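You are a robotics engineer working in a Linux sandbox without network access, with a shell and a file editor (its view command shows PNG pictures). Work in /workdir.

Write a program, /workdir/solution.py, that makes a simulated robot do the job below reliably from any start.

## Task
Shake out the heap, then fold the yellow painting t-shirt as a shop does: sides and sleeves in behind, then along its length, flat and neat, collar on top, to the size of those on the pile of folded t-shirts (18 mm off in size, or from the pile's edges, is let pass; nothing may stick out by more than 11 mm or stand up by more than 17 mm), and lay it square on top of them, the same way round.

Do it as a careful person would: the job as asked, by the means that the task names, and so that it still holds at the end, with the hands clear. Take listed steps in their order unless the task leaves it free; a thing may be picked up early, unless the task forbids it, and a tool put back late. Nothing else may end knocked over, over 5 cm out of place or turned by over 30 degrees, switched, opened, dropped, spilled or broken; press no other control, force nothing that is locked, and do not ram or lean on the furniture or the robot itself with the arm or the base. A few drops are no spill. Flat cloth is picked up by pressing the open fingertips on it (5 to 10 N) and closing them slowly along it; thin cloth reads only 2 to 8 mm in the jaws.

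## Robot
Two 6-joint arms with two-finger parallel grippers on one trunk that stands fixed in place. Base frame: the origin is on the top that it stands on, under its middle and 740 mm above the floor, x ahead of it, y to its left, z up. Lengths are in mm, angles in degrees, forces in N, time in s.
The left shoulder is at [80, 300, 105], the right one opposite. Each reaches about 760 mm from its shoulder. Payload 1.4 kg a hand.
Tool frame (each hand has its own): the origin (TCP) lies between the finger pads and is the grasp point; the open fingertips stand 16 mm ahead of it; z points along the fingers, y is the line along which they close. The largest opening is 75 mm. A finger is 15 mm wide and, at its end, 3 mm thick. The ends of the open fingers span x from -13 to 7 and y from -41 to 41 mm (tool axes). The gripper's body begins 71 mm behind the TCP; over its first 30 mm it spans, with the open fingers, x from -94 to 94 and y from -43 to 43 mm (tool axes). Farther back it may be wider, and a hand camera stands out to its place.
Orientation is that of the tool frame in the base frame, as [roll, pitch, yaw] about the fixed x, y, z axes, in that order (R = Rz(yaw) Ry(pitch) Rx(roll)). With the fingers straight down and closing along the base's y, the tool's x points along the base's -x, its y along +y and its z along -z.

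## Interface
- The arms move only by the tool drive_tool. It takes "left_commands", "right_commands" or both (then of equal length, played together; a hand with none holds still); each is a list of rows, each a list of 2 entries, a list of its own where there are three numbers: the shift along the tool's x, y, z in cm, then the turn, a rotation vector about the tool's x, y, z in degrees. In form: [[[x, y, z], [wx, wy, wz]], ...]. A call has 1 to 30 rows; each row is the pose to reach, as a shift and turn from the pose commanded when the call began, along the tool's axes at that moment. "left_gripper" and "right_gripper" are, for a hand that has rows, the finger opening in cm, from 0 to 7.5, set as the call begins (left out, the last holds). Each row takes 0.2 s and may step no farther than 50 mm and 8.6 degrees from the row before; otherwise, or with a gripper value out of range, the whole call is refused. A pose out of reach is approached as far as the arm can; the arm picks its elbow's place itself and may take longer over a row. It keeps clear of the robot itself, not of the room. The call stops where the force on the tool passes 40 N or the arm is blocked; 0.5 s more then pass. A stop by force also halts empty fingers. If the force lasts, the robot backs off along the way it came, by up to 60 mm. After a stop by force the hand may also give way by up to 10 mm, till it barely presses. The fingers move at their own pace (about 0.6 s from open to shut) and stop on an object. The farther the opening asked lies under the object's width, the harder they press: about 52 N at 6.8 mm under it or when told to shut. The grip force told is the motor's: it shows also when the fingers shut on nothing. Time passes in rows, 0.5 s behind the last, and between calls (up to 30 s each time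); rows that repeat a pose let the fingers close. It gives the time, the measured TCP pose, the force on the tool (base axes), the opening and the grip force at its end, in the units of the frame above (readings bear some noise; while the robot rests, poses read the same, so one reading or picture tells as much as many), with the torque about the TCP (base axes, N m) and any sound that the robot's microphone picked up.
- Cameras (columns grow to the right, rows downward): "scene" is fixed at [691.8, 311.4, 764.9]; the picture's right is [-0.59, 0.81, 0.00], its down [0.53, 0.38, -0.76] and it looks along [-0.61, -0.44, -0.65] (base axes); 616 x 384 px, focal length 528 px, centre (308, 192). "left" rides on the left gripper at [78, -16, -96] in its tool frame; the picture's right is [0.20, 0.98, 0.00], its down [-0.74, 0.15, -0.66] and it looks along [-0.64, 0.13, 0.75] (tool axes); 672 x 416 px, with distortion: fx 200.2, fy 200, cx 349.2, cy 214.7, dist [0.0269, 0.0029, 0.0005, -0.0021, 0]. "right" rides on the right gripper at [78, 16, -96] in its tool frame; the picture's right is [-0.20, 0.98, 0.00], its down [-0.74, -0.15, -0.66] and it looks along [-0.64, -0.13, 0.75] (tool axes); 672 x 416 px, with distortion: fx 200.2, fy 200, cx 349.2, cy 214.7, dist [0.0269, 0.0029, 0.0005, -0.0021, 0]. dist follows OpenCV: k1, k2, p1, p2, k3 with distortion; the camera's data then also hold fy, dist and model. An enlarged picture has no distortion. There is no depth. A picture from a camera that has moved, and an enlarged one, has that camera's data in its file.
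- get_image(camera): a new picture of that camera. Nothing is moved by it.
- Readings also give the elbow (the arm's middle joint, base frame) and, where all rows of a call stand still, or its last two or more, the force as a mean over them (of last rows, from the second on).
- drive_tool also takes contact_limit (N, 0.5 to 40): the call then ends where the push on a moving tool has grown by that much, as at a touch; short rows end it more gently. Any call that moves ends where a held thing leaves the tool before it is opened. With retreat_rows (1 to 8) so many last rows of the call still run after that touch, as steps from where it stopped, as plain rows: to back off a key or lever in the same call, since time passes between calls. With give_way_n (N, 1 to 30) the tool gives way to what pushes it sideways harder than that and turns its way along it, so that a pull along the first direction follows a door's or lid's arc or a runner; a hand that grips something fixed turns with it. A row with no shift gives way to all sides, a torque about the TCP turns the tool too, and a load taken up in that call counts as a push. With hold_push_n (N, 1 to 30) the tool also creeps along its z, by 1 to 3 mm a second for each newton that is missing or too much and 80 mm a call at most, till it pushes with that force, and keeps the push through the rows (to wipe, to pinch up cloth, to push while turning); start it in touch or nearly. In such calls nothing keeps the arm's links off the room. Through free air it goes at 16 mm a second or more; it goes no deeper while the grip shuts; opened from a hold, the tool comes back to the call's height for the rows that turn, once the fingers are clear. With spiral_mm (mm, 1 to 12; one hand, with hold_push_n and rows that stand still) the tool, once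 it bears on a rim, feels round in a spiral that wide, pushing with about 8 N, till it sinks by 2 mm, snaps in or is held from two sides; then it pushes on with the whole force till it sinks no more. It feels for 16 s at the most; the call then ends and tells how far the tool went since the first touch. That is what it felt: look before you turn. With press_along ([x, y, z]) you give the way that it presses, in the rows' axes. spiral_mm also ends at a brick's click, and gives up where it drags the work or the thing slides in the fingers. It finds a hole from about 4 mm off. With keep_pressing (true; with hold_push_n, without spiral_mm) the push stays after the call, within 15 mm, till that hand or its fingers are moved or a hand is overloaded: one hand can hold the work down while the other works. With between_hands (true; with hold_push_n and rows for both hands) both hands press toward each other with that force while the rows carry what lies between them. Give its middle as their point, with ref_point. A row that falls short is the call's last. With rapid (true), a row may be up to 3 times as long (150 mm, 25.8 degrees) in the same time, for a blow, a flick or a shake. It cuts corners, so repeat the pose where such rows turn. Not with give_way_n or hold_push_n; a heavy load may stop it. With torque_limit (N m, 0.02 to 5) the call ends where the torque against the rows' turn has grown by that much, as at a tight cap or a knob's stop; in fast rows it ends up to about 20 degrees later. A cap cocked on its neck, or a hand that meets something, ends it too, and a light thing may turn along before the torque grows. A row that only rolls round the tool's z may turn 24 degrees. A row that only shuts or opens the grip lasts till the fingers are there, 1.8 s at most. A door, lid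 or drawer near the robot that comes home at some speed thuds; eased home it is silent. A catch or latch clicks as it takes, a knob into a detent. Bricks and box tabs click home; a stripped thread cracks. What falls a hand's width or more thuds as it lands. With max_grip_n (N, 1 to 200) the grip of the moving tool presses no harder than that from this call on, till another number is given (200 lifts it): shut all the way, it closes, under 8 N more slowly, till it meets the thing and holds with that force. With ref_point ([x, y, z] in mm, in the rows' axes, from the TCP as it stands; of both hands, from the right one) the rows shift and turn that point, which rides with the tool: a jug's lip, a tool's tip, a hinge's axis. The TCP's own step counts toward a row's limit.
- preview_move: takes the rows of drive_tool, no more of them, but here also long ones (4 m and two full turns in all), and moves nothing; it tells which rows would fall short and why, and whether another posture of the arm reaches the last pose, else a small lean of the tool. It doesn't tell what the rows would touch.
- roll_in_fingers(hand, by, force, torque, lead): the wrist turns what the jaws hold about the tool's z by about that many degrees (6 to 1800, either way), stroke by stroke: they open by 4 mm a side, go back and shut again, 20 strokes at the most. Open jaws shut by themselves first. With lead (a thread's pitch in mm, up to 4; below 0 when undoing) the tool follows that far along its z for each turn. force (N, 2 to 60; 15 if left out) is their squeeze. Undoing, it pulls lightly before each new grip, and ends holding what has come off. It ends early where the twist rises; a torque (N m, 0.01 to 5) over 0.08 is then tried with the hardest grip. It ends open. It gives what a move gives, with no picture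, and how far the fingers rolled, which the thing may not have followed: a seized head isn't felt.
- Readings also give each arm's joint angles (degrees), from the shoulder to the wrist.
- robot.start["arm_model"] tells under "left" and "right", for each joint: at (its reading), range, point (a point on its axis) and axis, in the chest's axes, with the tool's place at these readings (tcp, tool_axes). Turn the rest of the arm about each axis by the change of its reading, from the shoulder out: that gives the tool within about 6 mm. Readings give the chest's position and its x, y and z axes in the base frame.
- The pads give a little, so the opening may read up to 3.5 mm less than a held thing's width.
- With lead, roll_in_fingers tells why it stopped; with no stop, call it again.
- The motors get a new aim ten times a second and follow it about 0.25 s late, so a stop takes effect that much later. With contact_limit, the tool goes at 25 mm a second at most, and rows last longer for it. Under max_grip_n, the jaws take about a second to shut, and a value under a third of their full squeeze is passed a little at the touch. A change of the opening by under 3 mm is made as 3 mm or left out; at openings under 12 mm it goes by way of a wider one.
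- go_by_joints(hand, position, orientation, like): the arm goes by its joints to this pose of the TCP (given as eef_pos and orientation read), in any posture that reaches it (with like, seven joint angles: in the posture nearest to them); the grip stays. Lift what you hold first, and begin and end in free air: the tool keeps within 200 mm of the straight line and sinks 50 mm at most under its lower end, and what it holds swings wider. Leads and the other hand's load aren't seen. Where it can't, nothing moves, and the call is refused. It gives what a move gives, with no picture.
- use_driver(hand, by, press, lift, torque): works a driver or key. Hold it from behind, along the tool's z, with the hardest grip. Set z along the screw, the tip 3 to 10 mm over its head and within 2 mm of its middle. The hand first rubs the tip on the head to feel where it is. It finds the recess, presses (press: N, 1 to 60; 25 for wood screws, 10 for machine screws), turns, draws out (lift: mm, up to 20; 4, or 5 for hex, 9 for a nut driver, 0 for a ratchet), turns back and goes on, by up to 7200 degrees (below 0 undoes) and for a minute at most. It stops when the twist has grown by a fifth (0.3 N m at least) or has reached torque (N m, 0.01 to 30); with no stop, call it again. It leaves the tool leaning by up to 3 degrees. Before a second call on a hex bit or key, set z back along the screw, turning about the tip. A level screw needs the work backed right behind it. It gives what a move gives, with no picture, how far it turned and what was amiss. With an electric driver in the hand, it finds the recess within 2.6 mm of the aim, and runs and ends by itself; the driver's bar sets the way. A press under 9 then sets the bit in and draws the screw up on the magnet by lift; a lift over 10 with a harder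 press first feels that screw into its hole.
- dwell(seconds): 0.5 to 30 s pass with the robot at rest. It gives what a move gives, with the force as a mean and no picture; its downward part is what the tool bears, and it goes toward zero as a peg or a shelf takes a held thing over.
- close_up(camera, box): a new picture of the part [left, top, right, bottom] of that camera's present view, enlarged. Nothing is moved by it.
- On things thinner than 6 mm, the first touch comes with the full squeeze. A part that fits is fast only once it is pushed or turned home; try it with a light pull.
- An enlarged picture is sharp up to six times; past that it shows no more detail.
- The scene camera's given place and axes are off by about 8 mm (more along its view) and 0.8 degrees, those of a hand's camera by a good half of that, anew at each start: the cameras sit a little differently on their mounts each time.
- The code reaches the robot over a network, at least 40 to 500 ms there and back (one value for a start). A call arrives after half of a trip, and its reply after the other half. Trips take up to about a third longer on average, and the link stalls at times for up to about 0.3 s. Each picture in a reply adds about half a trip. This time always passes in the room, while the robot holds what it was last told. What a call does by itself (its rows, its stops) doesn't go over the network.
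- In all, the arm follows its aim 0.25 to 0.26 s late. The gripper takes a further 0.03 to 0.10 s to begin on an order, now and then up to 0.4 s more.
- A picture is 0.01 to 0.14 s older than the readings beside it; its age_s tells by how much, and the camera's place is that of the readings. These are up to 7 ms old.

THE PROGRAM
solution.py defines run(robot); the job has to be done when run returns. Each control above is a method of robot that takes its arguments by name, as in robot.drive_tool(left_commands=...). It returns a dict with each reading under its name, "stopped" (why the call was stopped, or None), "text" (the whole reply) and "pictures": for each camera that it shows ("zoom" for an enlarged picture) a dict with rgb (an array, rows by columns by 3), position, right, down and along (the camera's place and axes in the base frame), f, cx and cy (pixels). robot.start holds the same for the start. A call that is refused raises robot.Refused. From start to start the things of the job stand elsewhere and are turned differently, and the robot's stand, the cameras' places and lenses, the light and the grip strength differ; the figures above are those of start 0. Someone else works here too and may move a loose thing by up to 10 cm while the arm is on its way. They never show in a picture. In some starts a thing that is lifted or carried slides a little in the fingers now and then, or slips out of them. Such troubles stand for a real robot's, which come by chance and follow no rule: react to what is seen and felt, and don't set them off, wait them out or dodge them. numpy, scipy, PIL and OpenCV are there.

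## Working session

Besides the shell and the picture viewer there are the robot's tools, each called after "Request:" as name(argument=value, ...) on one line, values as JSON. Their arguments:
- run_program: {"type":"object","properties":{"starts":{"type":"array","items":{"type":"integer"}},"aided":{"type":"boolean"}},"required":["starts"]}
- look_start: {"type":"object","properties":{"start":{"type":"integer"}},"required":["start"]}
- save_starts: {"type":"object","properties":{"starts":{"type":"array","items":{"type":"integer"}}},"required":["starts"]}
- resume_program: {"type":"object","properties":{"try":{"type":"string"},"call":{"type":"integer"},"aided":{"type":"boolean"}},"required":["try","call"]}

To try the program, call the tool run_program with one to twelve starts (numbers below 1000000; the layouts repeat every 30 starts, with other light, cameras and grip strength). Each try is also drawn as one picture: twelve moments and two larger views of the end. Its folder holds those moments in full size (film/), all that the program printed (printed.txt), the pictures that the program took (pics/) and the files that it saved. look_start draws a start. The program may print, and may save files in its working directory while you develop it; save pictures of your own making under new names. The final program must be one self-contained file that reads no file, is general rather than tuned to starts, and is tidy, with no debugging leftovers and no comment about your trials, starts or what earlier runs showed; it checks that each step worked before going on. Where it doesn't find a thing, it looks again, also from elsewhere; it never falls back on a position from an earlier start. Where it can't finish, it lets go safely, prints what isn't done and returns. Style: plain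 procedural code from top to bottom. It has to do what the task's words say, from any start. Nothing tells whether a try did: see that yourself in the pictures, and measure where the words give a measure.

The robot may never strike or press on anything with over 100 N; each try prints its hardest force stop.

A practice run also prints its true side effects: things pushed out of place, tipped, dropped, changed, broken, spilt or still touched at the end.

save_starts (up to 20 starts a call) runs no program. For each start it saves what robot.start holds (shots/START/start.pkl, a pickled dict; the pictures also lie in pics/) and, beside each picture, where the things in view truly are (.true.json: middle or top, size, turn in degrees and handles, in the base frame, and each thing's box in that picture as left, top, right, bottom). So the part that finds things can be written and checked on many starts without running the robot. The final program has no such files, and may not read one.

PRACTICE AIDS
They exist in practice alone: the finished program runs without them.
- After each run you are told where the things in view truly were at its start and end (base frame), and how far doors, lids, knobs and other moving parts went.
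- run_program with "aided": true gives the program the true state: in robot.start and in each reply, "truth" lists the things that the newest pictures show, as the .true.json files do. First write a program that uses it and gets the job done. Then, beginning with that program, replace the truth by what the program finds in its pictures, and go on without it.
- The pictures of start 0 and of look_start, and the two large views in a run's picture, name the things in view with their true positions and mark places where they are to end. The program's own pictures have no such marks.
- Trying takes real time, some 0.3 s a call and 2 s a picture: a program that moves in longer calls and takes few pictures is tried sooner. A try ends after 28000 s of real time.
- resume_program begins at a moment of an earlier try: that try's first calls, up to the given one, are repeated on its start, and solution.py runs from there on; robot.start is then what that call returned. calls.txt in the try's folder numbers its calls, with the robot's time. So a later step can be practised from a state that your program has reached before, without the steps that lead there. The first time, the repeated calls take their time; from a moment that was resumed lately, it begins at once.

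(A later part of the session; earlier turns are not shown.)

View /workdir/view/a.png

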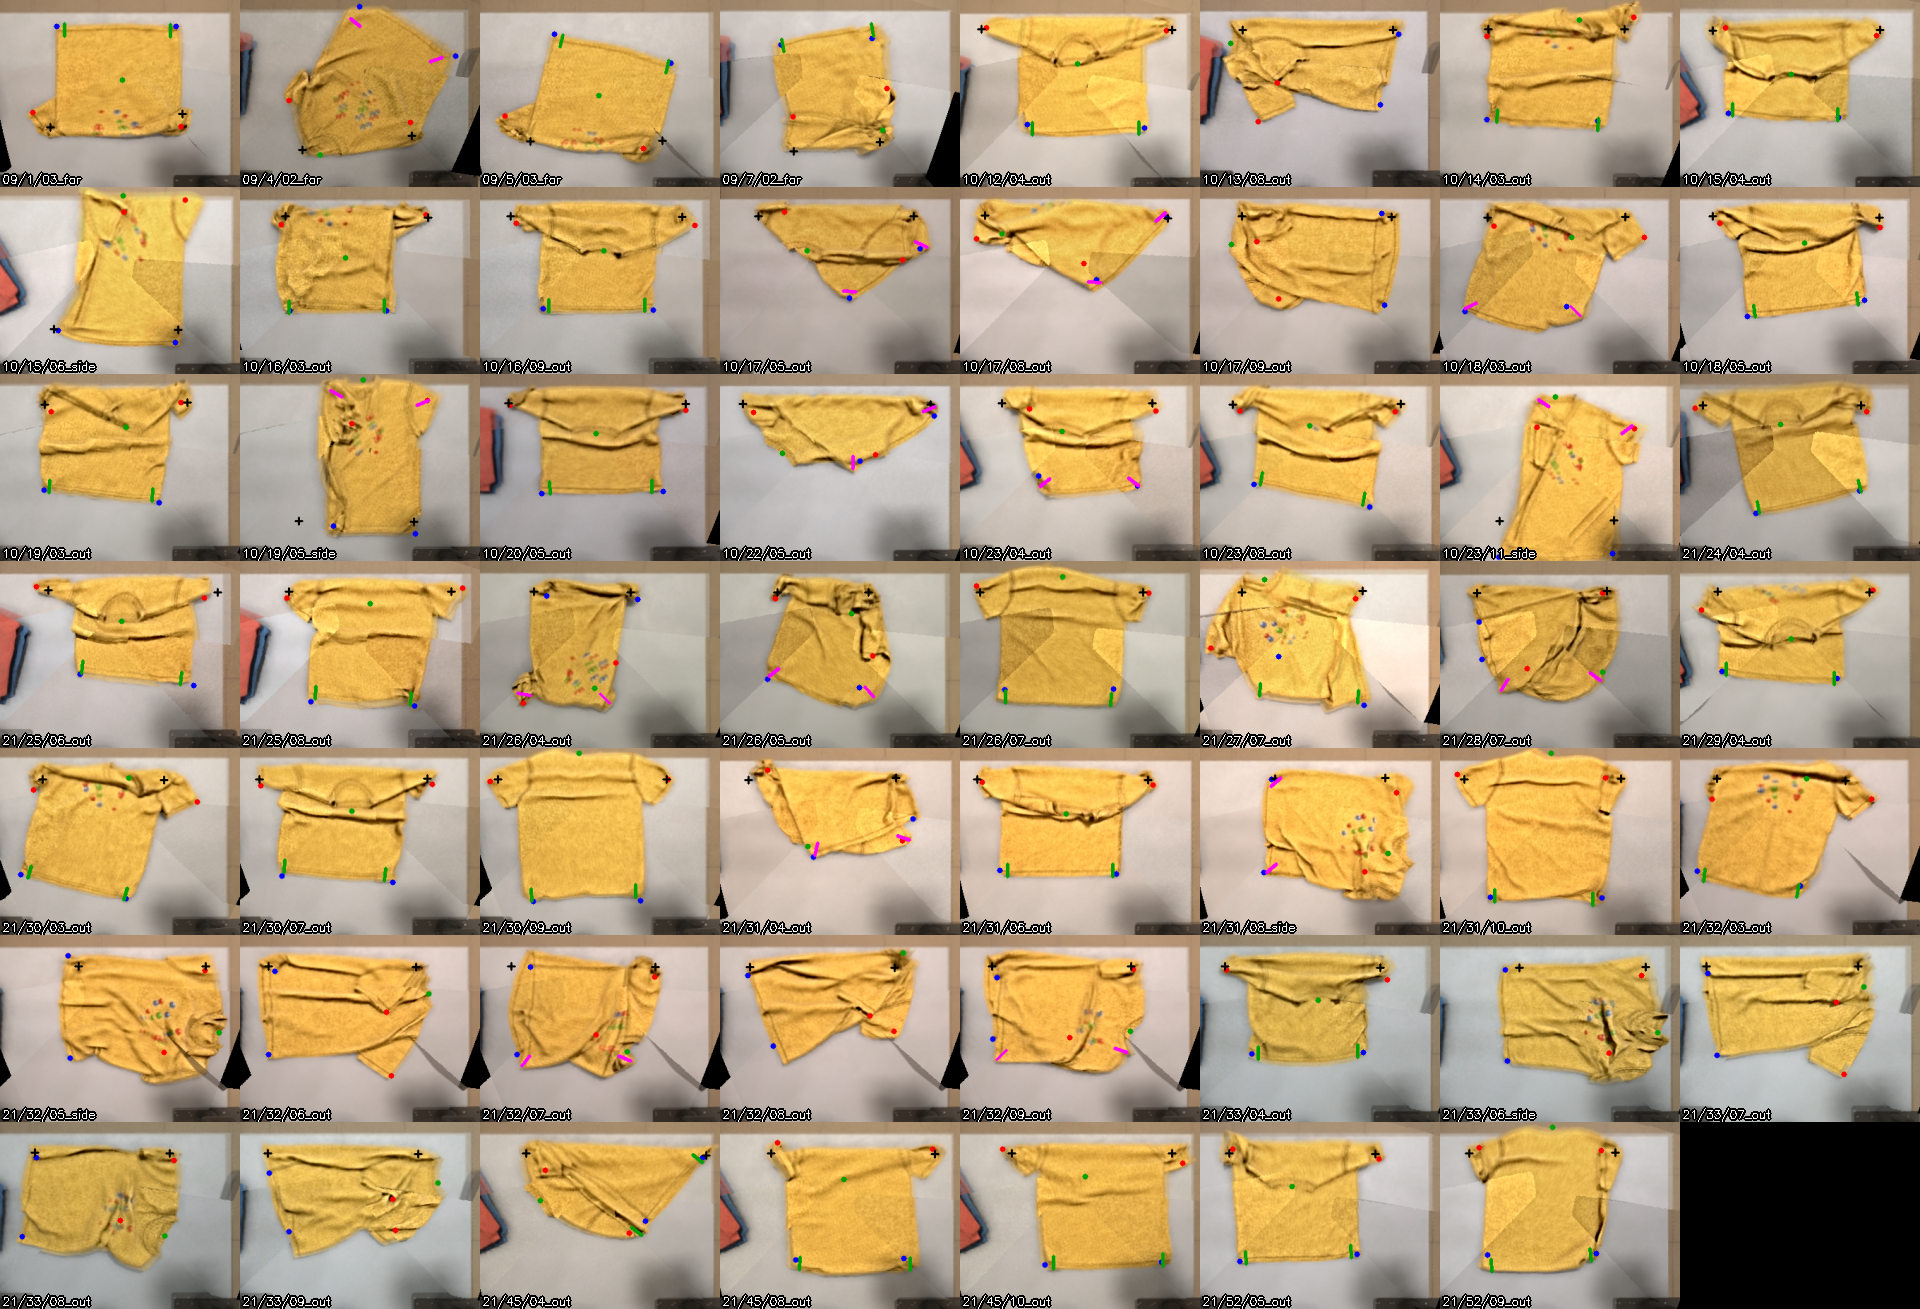

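```bash
cd /workdir; cat mk.sh; wc -l tools/lib*.py tools/dev.py; cat tools/lib1.py tools/lib2.py
```

```text
cd /workdir; cat tools/lib1.py tools/lib2.py tools/lib3.py tools/lib4.py tools/lib5.py tools/lib6.py tools/lib7.py tools/dev.py > solution.py
  123 tools/lib0.py
  250 tools/lib1.py
  208 tools/lib2.py
  251 tools/lib3.py
   80 tools/lib4.py
   96 tools/lib5.py
  141 tools/lib6.py
  342 tools/lib7.py
   92 tools/dev.py
 1583 total
import numpy as np
import cv2
from scipy.ndimage import gaussian_filter1d, maximum_filter1d
from scipy.spatial.transform import Rotation as Rot

HANDS = ("left", "right")
JOINTS = [0, 1, 3, 4, 5, 6]
TIP = 16
PILE_TOP = 41
TIME_LIMIT = 1500
TIME_LIMIT = 400  #dev
S = {}


def unit(v):
    return np.asarray(v, float) / max(np.linalg.norm(v), 1e-9)


def heading(v):
    return np.degrees(np.arctan2(v[1], v[0]))


def way(angle):
    return np.array([np.cos(np.radians(angle)), np.sin(np.radians(angle))])


def turn(axis, angle):
    k = np.array([[0, -axis[2], axis[1]], [axis[2], 0, -axis[0]], [-axis[1], axis[0], 0]])
    return np.eye(3) + np.sin(angle) * k + (1 - np.cos(angle)) * k @ k


def rotvec(R):
    return Rot.from_matrix(R).as_rotvec()


def fk(h, q):
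    m = S["arm"][h]
    R, t, axes, points = np.eye(3), np.zeros(3), [], []
    for k in range(6):
        axes.append(R @ m["axis"][k])
        points.append(R @ m["point"][k] + t)
        Q = turn(m["axis"][k], np.radians(q[k] - m["at"][k]))
        t = t + R @ (m["point"][k] - Q @ m["point"][k])
        R = R @ Q
    return R @ m["tcp"] + t, R @ m["tool"], np.array(axes), np.array(points)


def link_angles(m, p, R):
    """Closed-form angles of the six links for tool poses (any leading shape), and how far the arm is stretched."""
    wrist = p + R @ m["wrist"] - m["point"][0] * [1, 1, 0]
    az = np.arctan2(wrist[..., 1], wrist[..., 0])
    out = np.stack([np.cos(az), np.sin(az), 0 * az], -1)
    side = np.cross([0, 0, 1], out)
    hinge = np.cross(R[..., 2], side)
    hinge = hinge / np.maximum(np.linalg.norm(hinge, axis=-1, keepdims=True), 1e-9)
    link = np.cross(side, hinge)
    fore, upper, short = m["lengths"]
    r = np.sum((wrist - short * link) * out, -1) - m["shoulder"]
    z = (wrist - short * link)[..., 2] - m["point"][1][2]
    d = np.hypot(r, z)
    a2 = np.arctan2(r, z) - np.arccos(np.clip((upper ** 2 + d * d - fore ** 2) / (2 * upper * d), -1, 1))
    a3 = np.arccos(np.clip((d * d - upper ** 2 - fore ** 2) / (2 * upper * fore), -1, 1))
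    a4 = np.pi / 2 - np.arctan2(link[..., 2], np.sum(link * out, -1)) - a2 - a3
    a5 = np.arcsin(np.sum(R[..., 2] * side, -1))
    a6 = np.arctan2(np.sum(hinge * R[..., 1], -1), -np.sum(hinge * R[..., 0], -1))
    return np.degrees(np.stack([az, a2, a3, a4, a5, a6], -1)), d / (upper + fore)


def ik(h, p, R):
    """Joint angles for tool poses, and their least margin to the joints' limits in degrees."""
    m = S["arm"][h]
    angles, stretch = link_angles(m, p, R)
    q = m["at"] + m["sign"] * ((angles - m["angles"] + 180) % 360 - 180)
    margin = np.minimum(q - m["range"][:, 0], m["range"][:, 1] - q).min(-1)
    return q, np.minimum(margin, (0.999 - stretch) * 400)


def base_az(h, p):
    return heading(p[:2] - S["arm"][h]["point"][0][:2])


def base_distance(h, p):
    return np.linalg.norm(p[:2] - S["arm"][h]["point"][0][:2])


def ori(yaw, tilt=0, roll=0):
    """Fingers down, leaning by tilt toward yaw; with no roll the jaws close across that direction."""
    return Rot.from_euler("ZYZ", [yaw, 180 - tilt, roll], degrees=True).as_matrix()


def within_reach(h, p, R, margin=5):
    """The orientation nearest to R, leaned outward from the shoulder, that the arm can take at p."""
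    az = np.radians(base_az(h, p))
    leans = Rot.from_rotvec(np.radians(np.arange(0, 131))[:, None] * [np.sin(az), -np.cos(az), 0]).as_matrix() @ R
    margins = ik(h, p, leans)[1]
    return leans[np.argmax(margins >= min(margin, margins.max()))]


def pose(h):
    r = S["last"]
    return np.array(r[h + "_eef_pos"], float), Rot.from_euler("xyz", r[h + "_orientation"], degrees=True).as_matrix()


def joints(h):
    return np.array(S["last"][h + "_joint angles"], float)[JOINTS]


def drive(paths, grip=None, **options):
    """Plays the lists of poses, hand -> poses; tells whether they ran to their end."""
    tag = options.pop("tag", "")  #dev
    n = max(len(v) for v in paths.values())
    paths = {h: list(v) + [v[-1]] * (n - len(v)) for h, v in paths.items()}
    for first in range(0, n, 30):
        args = {}
        for h, poses in paths.items():
            p0, R0 = S["cmd"][h]
            args[h + "_commands"] = [[(R0.T @ (p - p0) / 10).tolist(), np.degrees(rotvec(R0.T @ R)).tolist()] for p, R in poses[first:first + 30]]
            if grip is not None:
                args[h + "_gripper"] = grip / 10
        S["last"] = S["robot"].drive_tool(**args, **options)
        for h, poses in paths.items():
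            S["cmd"][h] = poses[first:first + 30][-1]
        show(tag)  #dev
        cut_short = S["last"]["stopped"] or "out of reach" in S["last"]["text"]
        if cut_short:
            settle(paths)
            return False
    return True


def settle(hands):
    for h in hands:
        S["cmd"][h] = pose(h)


def follow(curves, step=40, swing=7.5, hold=0, samples=40, **options):
    """Moves the hands together along curves s -> pose, in the fewest rows that keep to step and swing."""
    grid = np.linspace(0, 1, samples + 1)
    dense = {h: [c(s) for s in grid] for h, c in curves.items()}
    cost = np.full(samples, 1e-6)
    for poses in dense.values():
        p, R = np.array([a[0] for a in poses]), Rot.from_matrix([a[1] for a in poses])
        cost = np.maximum.reduce([cost, np.linalg.norm(np.diff(p, axis=0), axis=1) / step, np.degrees((R[:-1].inv() * R[1:]).magnitude()) / swing])
    total = np.r_[0, np.cumsum(cost)]
    n = int(np.ceil(total[-1]))
    at = np.interp(np.minimum(np.arange(1, n + 1 + hold), n) * total[-1] / n, total, np.arange(samples + 1))
    first = np.minimum(at.astype(int), samples - 1)
    return drive({h: [between(d[i], d[i + 1], a - i) for i, a in zip(first, at)] for h, d in dense.items()}, **options)


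def between(a, b, s):
    return a[0] + s * (b[0] - a[0]), a[1] @ Rot.from_rotvec(s * rotvec(a[1].T @ b[1])).as_matrix()


def aim(h, p, R):
    """The pose to command so that the fingertips are truly at p, turned as near to R as the arm allows."""
    p = np.asarray(p, float)
    error = tool_error(h, ik(h, p - TIP * R[:, 2], within_reach(h, p - TIP * R[:, 2], R))[0])
    p = p - TIP * (error @ within_reach(h, p - TIP * R[:, 2], error.T @ R))[:, 2]
    return p, within_reach(h, p, error.T @ R)


def fingertips(h):
    p, R = pose(h)
    return p + TIP * (tool_error(h, joints(h)) @ R)[:, 2]


def hull_spheres(h, q):
    p, R, _, points = fk(h, q)
    hand = np.array([[0, 0, 0, 22], [0, 0, -45, 35], [50, 0, -90, 46], [0, 0, -95, 46], [-50, 0, -90, 46], [-44, 0, -150, 48], [85, 0, -100, 35]], float)
    links = [np.r_[a + s * (b - a), 48] for a, b in ((points[1], points[2]), (points[2], points[3])) for s in (0.25, 0.5, 0.75, 1)]
    return np.vstack([np.c_[p + hand[:, :3] @ R.T, hand[:, 3]], links, np.r_[p + R @ S["arm"][h]["wrist"], 50]])


def clearance(q):
    a, b = (hull_spheres(h, q[h]) for h in HANDS)
    return (np.linalg.norm(a[:, None, :3] - b[:, :3], axis=2) - a[:, None, 3] - b[:, 3]).min()


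def move(*stations, **options):
    """Straight pieces through stations, each a dict hand -> (place of the fingertips, orientation)."""
    def curve(h):
        poses = [S["cmd"][h]] + [aim(h, *station[h]) for station in stations]

        def at(s):
            i = min(int(s * len(stations)), len(stations) - 1)
            p, R = between(poses[i], poses[i + 1], s * len(stations) - i)
            return p, within_reach(h, p, R, 3) if s > 0 else R
        return at
    return follow({h: curve(h) for h in stations[0]}, samples=8 * len(stations), **options)


def step_through(*stations, **options):
    """Like move, but with a row of its own for each station, so that close stations are taken slowly."""
    paths = {h: [S["cmd"][h]] for h in stations[0]}
    for station in stations:
        goals = {h: aim(h, *goal) for h, goal in station.items()}
        n = int(1 + max(max(np.linalg.norm(p - paths[h][-1][0]) / 48, np.linalg.norm(rotvec(R.T @ paths[h][-1][1])) / 0.145)
                        for h, (p, R) in goals.items()))
        for h, goal in goals.items():
            paths[h] += [between(paths[h][-1], goal, (k + 1) / n) for k in range(n)]
    return drive({h: path[1:] for h, path in paths.items()}, **options)


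def joint_line(h, q1):
    start, q0 = S["cmd"][h], joints(h)
    p0, R0 = fk(h, q0)[:2]
    dp, w = start[0] - p0, rotvec(R0.T @ start[1])

    def curve(s):
        p, R = fk(h, q0 + s * (np.asarray(q1) - q0))[:2]
        return p + (1 - s) * dp, R @ Rot.from_rotvec((1 - s) * w).as_matrix()
    return curve


def resync(hands):
    """In free air a hand rests near its command; a wide gap means that the command was lost track of."""
    settle([h for h in hands if np.linalg.norm(S["cmd"][h][0] - pose(h)[0]) > 7 or np.linalg.norm(rotvec(S["cmd"][h][1].T @ pose(h)[1])) > 0.035])


def swing_to(goals, step=70, swing=16, **options):
    resync(goals)
    curves = {h: joint_line(h, ik(h, *aim(h, *g))[0] if len(g) == 2 else g) for h, g in goals.items()}
    return follow(curves, step=step, swing=swing, rapid=True, **options)


def still(hands, n=1, **options):
    return drive({h: [S["cmd"][h]] * n for h in hands}, **options)


def begin(robot):
    S.update(robot=robot, last=robot.start, arm={}, held={}, misses=0, polished=0)
    dev_begin(robot)  #dev
    chest = np.array([0, 0, round(robot.start["chest position"][2])])
    for h in HANDS:
        m = robot.start["arm_model"][h]
        axis = np.array(m["axis"], float)[JOINTS]
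        S["arm"][h] = dict(at=np.array(m["at"], float)[JOINTS], range=np.array(m["range"], float)[JOINTS],
                           axis=axis / np.linalg.norm(axis, axis=1)[:, None], point=np.array(m["point"], float)[JOINTS] + chest,
                           tcp=np.array(m["tcp"], float) + chest, tool=Rot.from_matrix(np.array(m["tool_axes"]).T).as_matrix())
        m = S["arm"][h]
        point, axis = m["point"], m["axis"]
        wrist = point[5] + axis[5] * ((point[4] - point[5]) @ axis[5])
        m["wrist"] = m["tool"].T @ (wrist - m["tcp"])
        m["shoulder"] = np.linalg.norm((point[1] - point[0])[:2])
        m["lengths"] = np.linalg.norm([point[3] - point[2], point[2] - point[1], wrist - point[3]], axis=1)
        m["angles"] = link_angles(m, m["tcp"], m["tool"])[0]
        m["sign"] = np.sign([axis[0][2], 1, 1, 1, axis[4] @ np.cross(m["tool"][:, 2], axis[1]), axis[5] @ m["tool"][:, 2]])
    S["cmd"] = {h: pose(h) for h in HANDS}
    S["offsets"] = {h: np.zeros(6) for h in HANDS}


# ---------------------------------------------------------------- cameras

FINGERS = {"left": [(283, 172), (295, 172), (298, 300), (300, 325), (385, 325), (394, 190), (414, 190), (520, 340), (520, 416), (135, 416), (135, 300)],
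           "right": [(280, 196), (298, 196), (312, 315), (395, 315), (392, 176), (408, 176), (528, 290), (528, 416), (174, 416), (174, 345)]}
OVERVIEW = {"left": np.array([-1., -8, 66, 81, 47, 99]), "right": np.array([0., -5, 67, 83, 51, 95])}
CLOSE = {"left": np.array([6., -7, 82, 82, 60, 98]), "right": np.array([-12., -12, 88, 82, 54, 89])}
LEFTWARD = dict(OVERVIEW, left=np.array([-76., -11, 87, 82, 65, 104]))
SPREAD = np.radians([1.0, 3, 3, 3.5, 0.4, 0.4])
X0, Y0, CELL, SHAPE = 680, 660, 2.0, (370, 570)


def pixel_rays(pic, uv):
    K = np.array([[pic["f"], 0, pic["cx"]], [0, pic.get("fy", pic["f"]), pic["cy"]], [0, 0, 1]])
    xy = cv2.undistortPoints(np.asarray(uv, float).reshape(-1, 1, 2) + 0.5, K, np.asarray(pic.get("dist", np.zeros(5)), float)).reshape(-1, 2)
    d = np.c_[xy, np.ones(len(xy))] @ pic["axes"].T
    return d / np.linalg.norm(d, axis=1)[:, None]


def project(pic, points):
    d = (points - pic["position"]) @ pic["axes"]
    z = np.maximum(d[..., 2], 1e-3)
    x, y = np.clip(d[..., 0] / z, -9, 9), np.clip(d[..., 1] / z, -9, 9)
    k = pic.get("dist", np.zeros(5))
    r2 = x * x + y * y
    g = 1 + k[0] * r2 + k[1] * r2 * r2
    u = pic["cx"] - 0.5 + pic["f"] * (x * g + 2 * k[2] * x * y + k[3] * (r2 + 2 * x * x))
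    v = pic["cy"] - 0.5 + pic.get("fy", pic["f"]) * (y * g + k[2] * (r2 + 2 * y * y) + 2 * k[3] * x * y)
    return u.astype(np.float32), v.astype(np.float32)


def finger_mask(h):
    return cv2.dilate(cv2.fillPoly(np.zeros((416, 672), np.uint8), [np.array(FINGERS[h])], 1), disc(4)) > 0


def edge_planes(pic):
    grey = cv2.cvtColor(pic["rgb"], cv2.COLOR_RGB2GRAY)
    found = cv2.createLineSegmentDetector(cv2.LSD_REFINE_STD, 0.8, 0.8, 1.2).detect((255 * (grey / 255) ** 0.6).astype(np.uint8))[0]
    ends = np.zeros((0, 4)) if found is None else found.reshape(-1, 4)
    rgb = pic["rgb"].astype(float)
    skip = cv2.dilate((pic["blocked"] | is_yellow(rgb) | is_red(rgb)).astype(np.uint8), np.ones((9, 9), np.uint8))
    u, v = np.clip((ends[:, :2] + ends[:, 2:]) / 2, 0, [grey.shape[1] - 1, grey.shape[0] - 1]).astype(int).T
    ends = ends[(np.linalg.norm(ends[:, :2] - ends[:, 2:], axis=1) > 18) & (skip[v, u] == 0)]
    if not len(ends):
        return np.zeros((0, 3)), np.zeros(0)
    normals = np.cross(pixel_rays(pic, ends[:, :2]), pixel_rays(pic, ends[:, 2:]))
    size = np.linalg.norm(normals, axis=1)
    return normals / size[:, None], size


def error_axes(h, q):
    p, R, axes, points = fk(h, q)
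    sag = axes[1] * np.radians(0.003) * (np.linalg.norm((p - points[0])[:2]) - 400)
    return np.c_[axes[0], axes[1], axes[4], R[:, 2], R[:, 0], R[:, 1]], sag


def square_up(views, x, spread, rounds=12):
    for k in range(rounds):
        H, g, score = np.diag(spread ** -2.0), -x / spread ** 2, 0
        for normals, size, basis, fixed in views:
            m = normals @ Rot.from_rotvec(basis @ x + fixed).as_matrix().T
            nearest = np.abs(m).argmin(1)
            r = m[np.arange(len(m)), nearest]
            sigma = (0.002 + 0.0012 / size) * (1 + 3 * 0.6 ** k)
            w = 1 / sigma ** 2 / (1 + (r / sigma / 2) ** 2) ** 2
            J = np.cross(m, np.eye(3)[nearest]) @ basis
            H, g = H + J.T @ (J * w[:, None]), g - J.T @ (w * r)
            score += np.sum(np.minimum(size, 0.5) * np.exp(-(r / 0.012) ** 2))
        x = x + np.linalg.solve(H, g)
    return x, score - 0.03 * np.sum((x / spread) ** 2)


def calibrate(h):
    views = S["edges"][h]
    grid = np.radians(np.arange(-9, 9.1, 1.0))
    tries = np.zeros((len(grid) ** 3, 6))
    tries[:, 1:4] = np.stack(np.meshgrid(grid, grid, grid), -1).reshape(-1, 3)
    score = 0
    for normals, size, basis, fixed in views:
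        R = Rot.from_rotvec(tries @ basis.T + fixed).as_matrix()
        r = np.abs(R @ normals.T).min(1)
        score = score + np.exp(-(r / 0.018) ** 2) @ np.minimum(size, 0.5)
    S["offsets"][h] = max((square_up(views, tries[i], SPREAD) for i in np.argsort(-score)[:8]), key=lambda t: t[1])[0]


def tool_error(h, q):
    basis, sag = error_axes(h, q)
    return Rot.from_rotvec(basis[:, :4] @ S["offsets"][h][:4] + sag).as_matrix()


def prepare(cam, pic):
    pic = dict(pic, cam=cam, position=np.array(pic["position"], float))
    pic["axes"] = Rot.from_matrix(np.array([pic["right"], pic["down"], pic["along"]]).T).as_matrix()
    pic["blocked"] = finger_mask(cam) if cam in HANDS and "dist" in pic else np.zeros(pic["rgb"].shape[:2], bool)
    return pic


def note_edges(h, pic=None):
    pic = prepare(h, pic or S["robot"].get_image(camera=h)["pictures"][h])
    S["edges"][h].append(edge_planes(pic) + error_axes(h, joints(h)))
    return pic


def correct(h, pic, refine=True):
    basis, sag = error_axes(h, joints(h))
    w = basis @ S["offsets"][h] + sag
    if refine:
        w = w + square_up([edge_planes(pic) + (np.eye(3), w)], np.zeros(3), np.radians([0.3] * 3), 6)[0]
    R, tcp = Rot.from_rotvec(w).as_matrix(), pose(h)[0]
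    return dict(pic, axes=R @ pic["axes"], position=tcp + R @ (pic["position"] - tcp))


def photo(h):
    r = S["robot"].get_image(camera=h)
    if r.get("truth"): S["last"]["truth"] = r["truth"]  #dev
    return correct(h, prepare(h, r["pictures"][h]))


def is_yellow(rgb):
    r, g, b = np.moveaxis(rgb + 3.0, -1, 0)
    return (b < 0.52 * g) & (g > 0.6 * r) & (g < 0.98 * r) & (g > 25)


def is_red(rgb):
    r, g, b = np.moveaxis(rgb + 3.0, -1, 0)
    return (g < 0.58 * r) & (b < 0.58 * r) & (b > 0.55 * g) & (r > 60)


def cells(z=0):
    x, y = np.meshgrid(X0 - CELL * np.arange(SHAPE[0]), Y0 - CELL * np.arange(SHAPE[1]), indexing="ij")
    return np.stack([x, y, np.full(SHAPE, float(z))], -1)


def to_cell(p):
    p = np.asarray(p, float)
    return np.stack([(Y0 - p[..., 1]) / CELL, (X0 - p[..., 0]) / CELL], -1)


def from_cell(c):
    c = np.asarray(c, float)
    return np.stack([X0 - CELL * c[..., 1], Y0 - CELL * c[..., 0]], -1)


def plan_view(pic, z=3):
    u, v = project(pic, cells(z))
    free = (~pic["blocked"]).astype(np.uint8)
    free[:4], free[-2:], free[:, :2], free[:, -2:] = 0, 0, 0, 0
    return cv2.remap(pic["rgb"], u, v, cv2.INTER_LINEAR), cv2.remap(free, u, v, cv2.INTER_NEAREST) > 0


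def merge(pics, z=3):
    """Plan picture and the shirt's outline: what every camera that sees a spot takes for the shirt."""
    yes, no, colour, weight = np.zeros(SHAPE, bool), np.zeros(SHAPE, bool), 0, 0
    for pic in pics:
        rgb, free = plan_view(pic, z)
        own = fill(is_yellow(rgb.astype(float)) & free)
        yes, no = yes | own, no | (free & ~own)
        colour, weight = colour + rgb * free[..., None].astype(float), weight + free[..., None]
    mask = cv2.morphologyEx((yes & ~no).astype(np.uint8), cv2.MORPH_CLOSE, disc(4))
    return (colour / np.maximum(weight, 1)).astype(np.uint8), fill(mask)


def disc(r):
    return cv2.getStructuringElement(cv2.MORPH_ELLIPSE, (2 * r + 1, 2 * r + 1))


def fill(mask):
    """The largest blob, with its holes filled."""
    outlines = cv2.findContours(mask.astype(np.uint8), cv2.RETR_EXTERNAL, cv2.CHAIN_APPROX_NONE)[0]
    return cv2.drawContours(np.zeros(mask.shape, np.uint8), sorted(outlines, key=cv2.contourArea)[-1:], -1, 1, -1) > 0


def outline(mask):
    return from_cell(max(cv2.findContours(mask.astype(np.uint8), cv2.RETR_EXTERNAL, cv2.CHAIN_APPROX_NONE)[0], key=len)[:, 0])


def look(poses=OVERVIEW, z=3):
    """Takes both hands up and clear, and gives the plan picture at height z with the shirt's outline."""
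    for attempt in range(4):
        arrived = swing_to(poses, grip=75, hold=1, tag="look")
        if arrived and all(np.abs(joints(h) - poses[h]).max() < 4 for h in HANDS):
            break
        if not arrived:
            for h in HANDS:
                p, R = fk(h, [0, 10, 65, 70, 90, 0])[:2]
                angles = Rot.from_matrix(R).as_euler("xyz", degrees=True)
                S["last"] = S["robot"].go_by_joints(hand=h, position=p.tolist(), orientation=angles.tolist())
                show("home")  #dev
            settle(HANDS)
    pics = [photo(h) for h in HANDS]
    dev_look(pics, z)  #dev
    return merge(pics, z)


def set_up_cameras():
    S["edges"] = {h: [] for h in HANDS}
    for h in HANDS:
        note_edges(h, S["robot"].start["pictures"][h])
    pic, (p, R) = prepare("left", S["robot"].start["pictures"]["left"]), pose("left")
    S["mount"] = dict(pic, position=R.T @ (pic["position"] - p), axes=R.T @ pic["axes"])
    for q in [{h: np.array([0., 0, 65, 70, 90, roll]) for h in HANDS} for roll in (-80, 0)] + [OVERVIEW]:
        swing_to(q, hold=1, tag="calib")
        for h in HANDS:
            note_edges(h)
    for h in HANDS:
        calibrate(h)
        log("offsets", h, np.degrees(S["offsets"][h]).round(1))  #dev
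```

```bash
cd /workdir; cat tools/lib3.py tools/lib4.py
```

```text
# ---------------------------------------------------------------- handling the cloth

def camera_clear(h, p, yaw):
    """The turn nearest to yaw at which the hand's camera stays off the arm's own shoulder."""
    az, r = base_az(h, p), base_distance(h, p)
    least = np.degrees(np.arccos(np.clip((r * r + 78 ** 2 - 106 ** 2) / (2 * 78 * r), -1, 1)))
    return az + np.copysign(np.clip(abs(yaw - az), least, 104), yaw - az)


def hand_yaw(h, p, jaw, later=0):
    """Of the two turns of the hand that close the jaws along jaw, the one that leaves the wrist most room."""
    az = base_az(h, p) - later / 2
    return az + (jaw - 90 - az + 90) % 180 - 90


def upright(h, p, yaw):
    return ori(camera_clear(h, p, yaw))


def leaning(yaw, lean):
    """The hand turned by yaw, its fingers pointing down and, by as many degrees as lean is long, along lean."""
    return Rot.from_rotvec([lean[1], -lean[0], 0], degrees=True).as_matrix() @ ori(yaw)


def easy_lean(h, p, yaw, lean):
    """As much of the lean as the arm can give at p without strain."""
    for share in (1, 0.8, 0.6, 0.4, 0.2):
        R = leaning(yaw, share * lean)
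        q, margin = ik(h, p - TIP * R[:, 2], within_reach(h, p - TIP * R[:, 2], R))
        if margin > 4 and q[1] > -55 and abs(q[0]) < 95 and q[2] < 160:
            return R
    return ori(yaw)


def holds(h):
    return 0.9 < S["last"][h + "_opening"] < 30


def support(p):
    """The height of what lies under that place: the pile or the table."""
    return PILE_TOP * np.all(np.abs(in_frame(p, S["pile"])) < S["pile"][2] + 15)


def press_on(targets, z, width):
    """Comes down from above and presses the open fingertips on the cloth; targets are hand -> (place, orientation)."""
    def at(height):
        return {h: (np.r_[p, support(p) + z + height], R) for h, (p, R) in targets.items()}
    if not swing_to(at(75), grip=width, hold=1, tag="over"):
        return False
    for h in targets:
        S["cmd"][h] = (S["cmd"][h][0] + [0.7, 0.7, 0] * (pose(h)[0] - S["cmd"][h][0]), S["cmd"][h][1])
    step_through(at(32), at(12), at(5), at(-1), tag="press")
    return True


def pinch(targets, z=0, width=36):
    """Pinches the cloth and tells which hands hold it."""
    if not press_on(targets, z, width):
        return []
    still(targets, 1, grip=0, tag="shut")
    return [h for h in targets if holds(h)]


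def true_turn(h):
    return tool_error(h, joints(h)) @ S["cmd"][h][1]


def lift_off(hands):
    move({h: (fingertips(h) + [0, 0, 70], true_turn(h)) for h in hands}, step=45, tag="off")


def let_go(hands, width=36):
    still(hands, 1, grip=width, tag="open")
    lift_off(hands)


def stand_aside(h):
    q = np.array([-25., 0, 65, 70, 90, 0])
    if np.abs(joints(h) - q).max() > 5:
        swing_to({h: q}, grip=75, tag="aside")


def other(h):
    return HANDS[h == "left"]


def slide(h, p, shift, z=2, jaw=0):
    """Presses one hand on the cloth and slides it along."""
    R = upright(h, p + shift, hand_yaw(h, p + shift, jaw))
    if press_on({h: (p, R)}, z + 1, 24):
        z += support(p)
        move({h: (np.r_[p + shift, z], R)}, step=20, hold=1, tag="slide")
        step_through({h: (np.r_[p + shift, z + 15], R)}, {h: (np.r_[p + shift, z + 78], R)}, tag="off")


def shake(hands, stroke):
    def curve(h, p0, R0):
        def at(s):
            p = p0 + np.array(stroke) * np.sin(2 * np.pi * s) ** 2
            return p, within_reach(h, p, R0, 3)
        return at
    follow({h: curve(h, *S["cmd"][h]) for h in hands}, step=np.linalg.norm(stroke) / 1.95, swing=22, rapid=True, tag="shake")


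def lag():
    """How far the taut cloth keeps the hands from going apart as told."""
    return sum(s * (S["cmd"][h][0] - pose(h)[0])[1] for h, s in zip(HANDS, (1, -1)))


def swivel_of(grips):
    return (90 - heading(grips["left"][0] - grips["right"][0]) + 180) % 360 - 180


def spread_out(grips, hem_chance, left_limit=999):
    """Lifts the shirt by two places, draws it taut, shakes it and drags it out on the table; tells how it was laid.

    Held by the hem it is laid "in", toward the robot, else "out", away from it."""
    swivel = swivel_of(grips)
    yaws = {h: hand_yaw(h, p, jaw, swivel) for h, (p, jaw) in grips.items()}
    got = pinch({h: (p, upright(h, p, yaws[h])) for h, (p, jaw) in grips.items()})
    half, y, lay = np.linalg.norm(grips["left"][0] - grips["right"][0]) / 2 - 10, -25, "out"
    yaws = {h: np.clip(yaws[h] + swivel, *limits) for h, limits in zip(HANDS, ((-90, 45), (-45, 90)))}

    def nearest(z):
        return max(115, 60 + np.sqrt(max((140 + z / 6) ** 2 - (300 - abs(y) - half) ** 2, 0)))

    def pair(x, z):
        places = {h: np.array([max(x, nearest(z)), y + s * half, z]) for h, s in zip(HANDS, (1, -1))}
        return {h: (p, upright(h, p, yaws[h])) for h, p in places.items()}

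    def both():
        return all(holds(h) for h in HANDS)
    if got:
        move({h: (np.r_[grips[h][0], 60], true_turn(h)) for h in HANDS}, grip=0, step=45, tag="lift")
    if not both() and hem_chance > 0.3 and S["misses"] < 2:
        S["misses"] += 1
        if got:
            move({h: (np.r_[grips[h][0], 12], true_turn(h)) for h in HANDS}, step=45, tag="back")
        let_go(HANDS)
        return "missed"
    S["misses"] = 0
    if both():
        move(pair(340, 200), pair(380, 380), step=48, swing=8.2, tag="up")
    while both() and lag() < 12 and half < 250:
        half = min(half + (20 if hem_chance > 0.3 and half < 180 else 28), 265)
        move(pair(380, 380), hold=1, tag="stretch")
    if both():
        half -= max(lag() - 8, 0) / 2
        lay = "in" if half < 200 and hem_chance > (0.15 if 145 < half < 182 else 0.5) else "out"
        if lay == "in":
            y = np.clip(S["pile_edge"] - 270, -70, -15)
        else:
            y = max(min(0, min(S["pile_edge"] - 45, left_limit) - half), half - 360)
        log("half", round(half), lay, round(y))  #dev
        move(pair(380, 505 if lay == "in" or half < 140 else 440), step=48, swing=8.2, tag="high")
        shake(HANDS, (-110, 0, -20))
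    if lay == "in":
        x = nearest(8)
        path = [(570, 490), (570, 330), (440, 150), (x + 130, 85), (x + 35, 50)]
        ending = [(x + 52, 10), (x + 52, 8), (x + 25, 8), (x, 8)]
    else:
        drop = np.interp(half, [120, 160], [500, 375])
        x = max(nearest(drop), 220)
        path = [(x, max(drop, 430)), (x, drop), (0.55 * x + 225, 0.72 * drop), (0.2 * x + 400, 0.36 * drop), (490, 25)]
        ending = [(505, 8)]
    if both():
        move(*[pair(*station) for station in path], step=48, swing=8.2, tag="lay")
    if both():
        half -= max(lag() - 6, 0) / 2
        step_through(*[pair(*station) for station in ending], tag="down")
    got = [h for h in HANDS if holds(h)]
    if len(got) == 1:
        hang_out(got[0])
        return "one"
    S["held"] = {h: fingertips(h)[:2] for h in got}
    let_go(HANDS)
    return lay if got else "dropped"


def hang_out(h):
    """Lifts the shirt by one place, shakes it and drags it out across the table."""
    side = 1 if h == "left" else -1
    stand_aside(other(h))

    def at(y, z, yaw):
        return {h: (np.array([320, y, z]), ori(-side * yaw))}
    move(at(-60, 300, 50), at(-60 - 130 * side, 510, 50), step=48, swing=8.2, tag="up")
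    shake([h], (0, 110 * side, -20))
    end = min(-60 + 220 * side, S["pile_edge"] - 70)
    move(at(-60 - 150 * side, 400, 50), at(-60 + 10 * side, 150, 40), at(end, 10, 20), step=48, swing=8.2, tag="lay")
    S["held"] = {h: np.array([320, end])}
    let_go([h])


def grip_at(mask, p, inset, across=True):
    """Where and how to pinch the shirt at the part of its outline nearest to p: (place, direction of the jaws)."""
    points, edge = mask_points(mask), outline(mask)
    p = edge[np.argmin(np.linalg.norm(edge - p, axis=1))]
    near = points[np.linalg.norm(points - p, axis=1) < 50]
    d = unit(near.mean(0) - p)
    narrow = len(near) * CELL ** 2 < 1500
    return p + (inset + 5 * narrow) * d, heading(d) + 90 * (narrow or not across)


def can_pinch(h, p, yaw):
    """The joint angles for a pinch at p, or None where the hand can't pinch there."""
    tcp, R = aim(h, np.r_[p, 0], upright(h, p, yaw))
    q, margin = ik(h, tcp, R)
    return q if margin >= 3 and R[2, 2] < -0.82 and 100 < p[0] < 535 and base_distance(h, p) > 128 else None


def room_for(grips):
    """Tells whether both hands reach their grips and keep clear of each other on the way."""
    swivel = swivel_of(grips)
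    q = {h: can_pinch(h, p, hand_yaw(h, p, jaw, swivel)) for h, (p, jaw) in grips.items()}
    if abs(swivel) > 115 or any(v is None for v in q.values()):
        return False
    return all(clearance({h: OVERVIEW[h] + s * (q[h] - OVERVIEW[h]) for h in HANDS}) > 55 for s in (1, 0.9, 0.75, 0.5))


def two_grips(mask, left, right, shift=0):
    """Grips near two places of the outline that the hands can take together once the shirt has been shifted."""
    for inset in (20 + 7 * S["misses"], 37):
        for across in ((True, True), (True, False), (False, True), (False, False)):
            grips = {}
            for h, corner, a in zip(HANDS, (left, right), across):
                p, jaw = grip_at(mask, corner, inset, a)
                grips[h] = (p + shift, jaw if base_distance(h, p + shift) < 510 else base_az(h, p + shift) + 90)
            if room_for(grips):
                return grips
    return None


def hem_grips(mask, left, right):
    """Shallow grips across a straight edge between two corners, so that no flap is left to roll under."""
    middle, across = (left + right) / 2, unit(left - right)
    inward = way(heading(across) + 90)
    inward *= np.sign((mask_points(mask).mean(0) - middle) @ inward)
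    u, v = in_frame(even(outline(mask), 2), (middle, np.array([across, inward])))
    sides = [(s * u > 110) & (s * u < 215) & (v > 15) & (v < 45) for s in (1, -1)]
    if not all(side.any() for side in sides):
        return None
    at = np.linspace(np.median(u[sides[0]]) - 20, np.median(u[sides[1]]) + 20, 9)
    edge = np.array([v[np.abs(u - a) < 4].min(initial=999) for a in at])
    if np.ptp(edge) > 28 or abs(edge.mean()) > 30 or not 255 < np.ptp(at) < 335:
        return None
    bite = 9 + 7 * S["misses"]
    grips = {h: (middle + at[k] * across + (edge[k] + bite) * inward, heading(inward)) for h, k in zip(HANDS, (0, -1))}
    return grips if room_for(grips) and all(base_distance(h, p) < 540 for h, (p, jaw) in grips.items()) else None


# ---------------------------------------------------------------- reading the shirt's outline

def even(edge, step=4.0):
    """The outline in even steps, anticlockwise as seen from above."""
    if np.sum(edge[:, 0] * np.roll(edge[:, 1], -1) - edge[:, 1] * np.roll(edge[:, 0], -1)) < 0:
        edge = edge[::-1]
    edge = gaussian_filter1d(edge, 1.5, axis=0, mode="wrap")
    loop = np.vstack([edge, edge[:1]])
    s = np.r_[0, np.cumsum(np.linalg.norm(np.diff(loop, axis=0), axis=1))]
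    at = np.arange(0, s[-1] - step / 2, step)
    return np.c_[np.interp(at, s, loop[:, 0]), np.interp(at, s, loop[:, 1])]


def corner_indices(edge, span=9, least=32):
    before, after = edge - np.roll(edge, span, 0), np.roll(edge, -span, 0) - edge
    bend = (heading(after.T) - heading(before.T) + 180) % 360 - 180
    return np.flatnonzero((bend > least) & (bend >= maximum_filter1d(bend, 13, mode="wrap")))


def mask_points(mask):
    return from_cell(np.argwhere(mask)[:, ::-1])


def area(mask):
    return mask.sum() * CELL ** 2


def in_frame(points, frame):
    """Places as (across, along) from a frame's origin; a frame begins with its origin and its two axes."""
    return np.moveaxis((points[..., :2] - frame[0]) @ frame[1].T, -1, 0)


def axes_along(angle):
    return np.array([way(angle + 90), way(angle)])


def paint_area(rgb, mask):
    """How much of the blue and green paint on the shirt's front is in view, in square millimetres."""
    inner = cv2.erode(mask.astype(np.uint8), disc(8)) > 0
    r, g, b = np.moveaxis(rgb + 3.0, -1, 0)
    return np.sum(inner & (g / r > np.median((g / r)[mask]) + 0.16)) * CELL ** 2


def shirt_frame(mask, a, b):
    """The middle of the hem, the axes across and along the body, and the body's half width."""
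    edge, origin = even(outline(mask)), (a + b) / 2
    axes = np.array([way(heading(a - b)), way(heading(b - a) + 90)])
    for _ in range(3):
        u, v = axes @ (edge - origin).T
        sides = [(s * u > 60) & (v > 45) & (v < 230) for s in (1, -1)]
        if min(side.sum() for side in sides) < 15:
            return None
        lines = np.array([np.polyfit(v[side], u[side], 1) for side in sides])
        slope, offset = lines.mean(0)
        origin = origin + offset * axes[0] + np.median(v[(np.abs(u - offset) < 80) & (v < 120)]) * axes[1]
        axes = axes_along(heading(axes[1] + slope * axes[0]))
    return origin, axes, np.polyval(lines[0] - lines[1], 140) / 2


def fit_box(mask):
    """The middle of a roughly square-cornered outline, its axes across and along, and its half sizes."""
    edge = even(outline(mask), 2)
    centre, _, angle = cv2.minAreaRect(edge.astype(np.float32))
    centre, angle = np.array(centre), (angle + 45) % 90 - 45
    for _ in range(3):
        axes = axes_along(angle)
        u, v = in_frame(edge, (centre, axes))
        between_ends = np.abs(v) < 0.35 * np.ptp(v)
        (slope, left), (other_slope, right) = (np.polyfit(v[k], u[k], 1) for k in (between_ends & (u > 0), between_ends & (u < 0)))
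        near, far = np.percentile(v[np.abs(u) < 0.35 * np.ptp(u)], [10, 85])
        centre = centre + np.array([left + right, near + far]) / 2 @ axes
        angle += np.degrees(slope + other_slope) / 2
    return centre, axes_along(angle), np.array([left - right, far - near]) / 2 + CELL / 2


def side_at(u, v, side, at, reach=6):
    """How far out the outline lies on one side (1 left, -1 right) about that place along the shirt."""
    return (side * u[np.abs(v - at) < reach]).max(initial=0)
```

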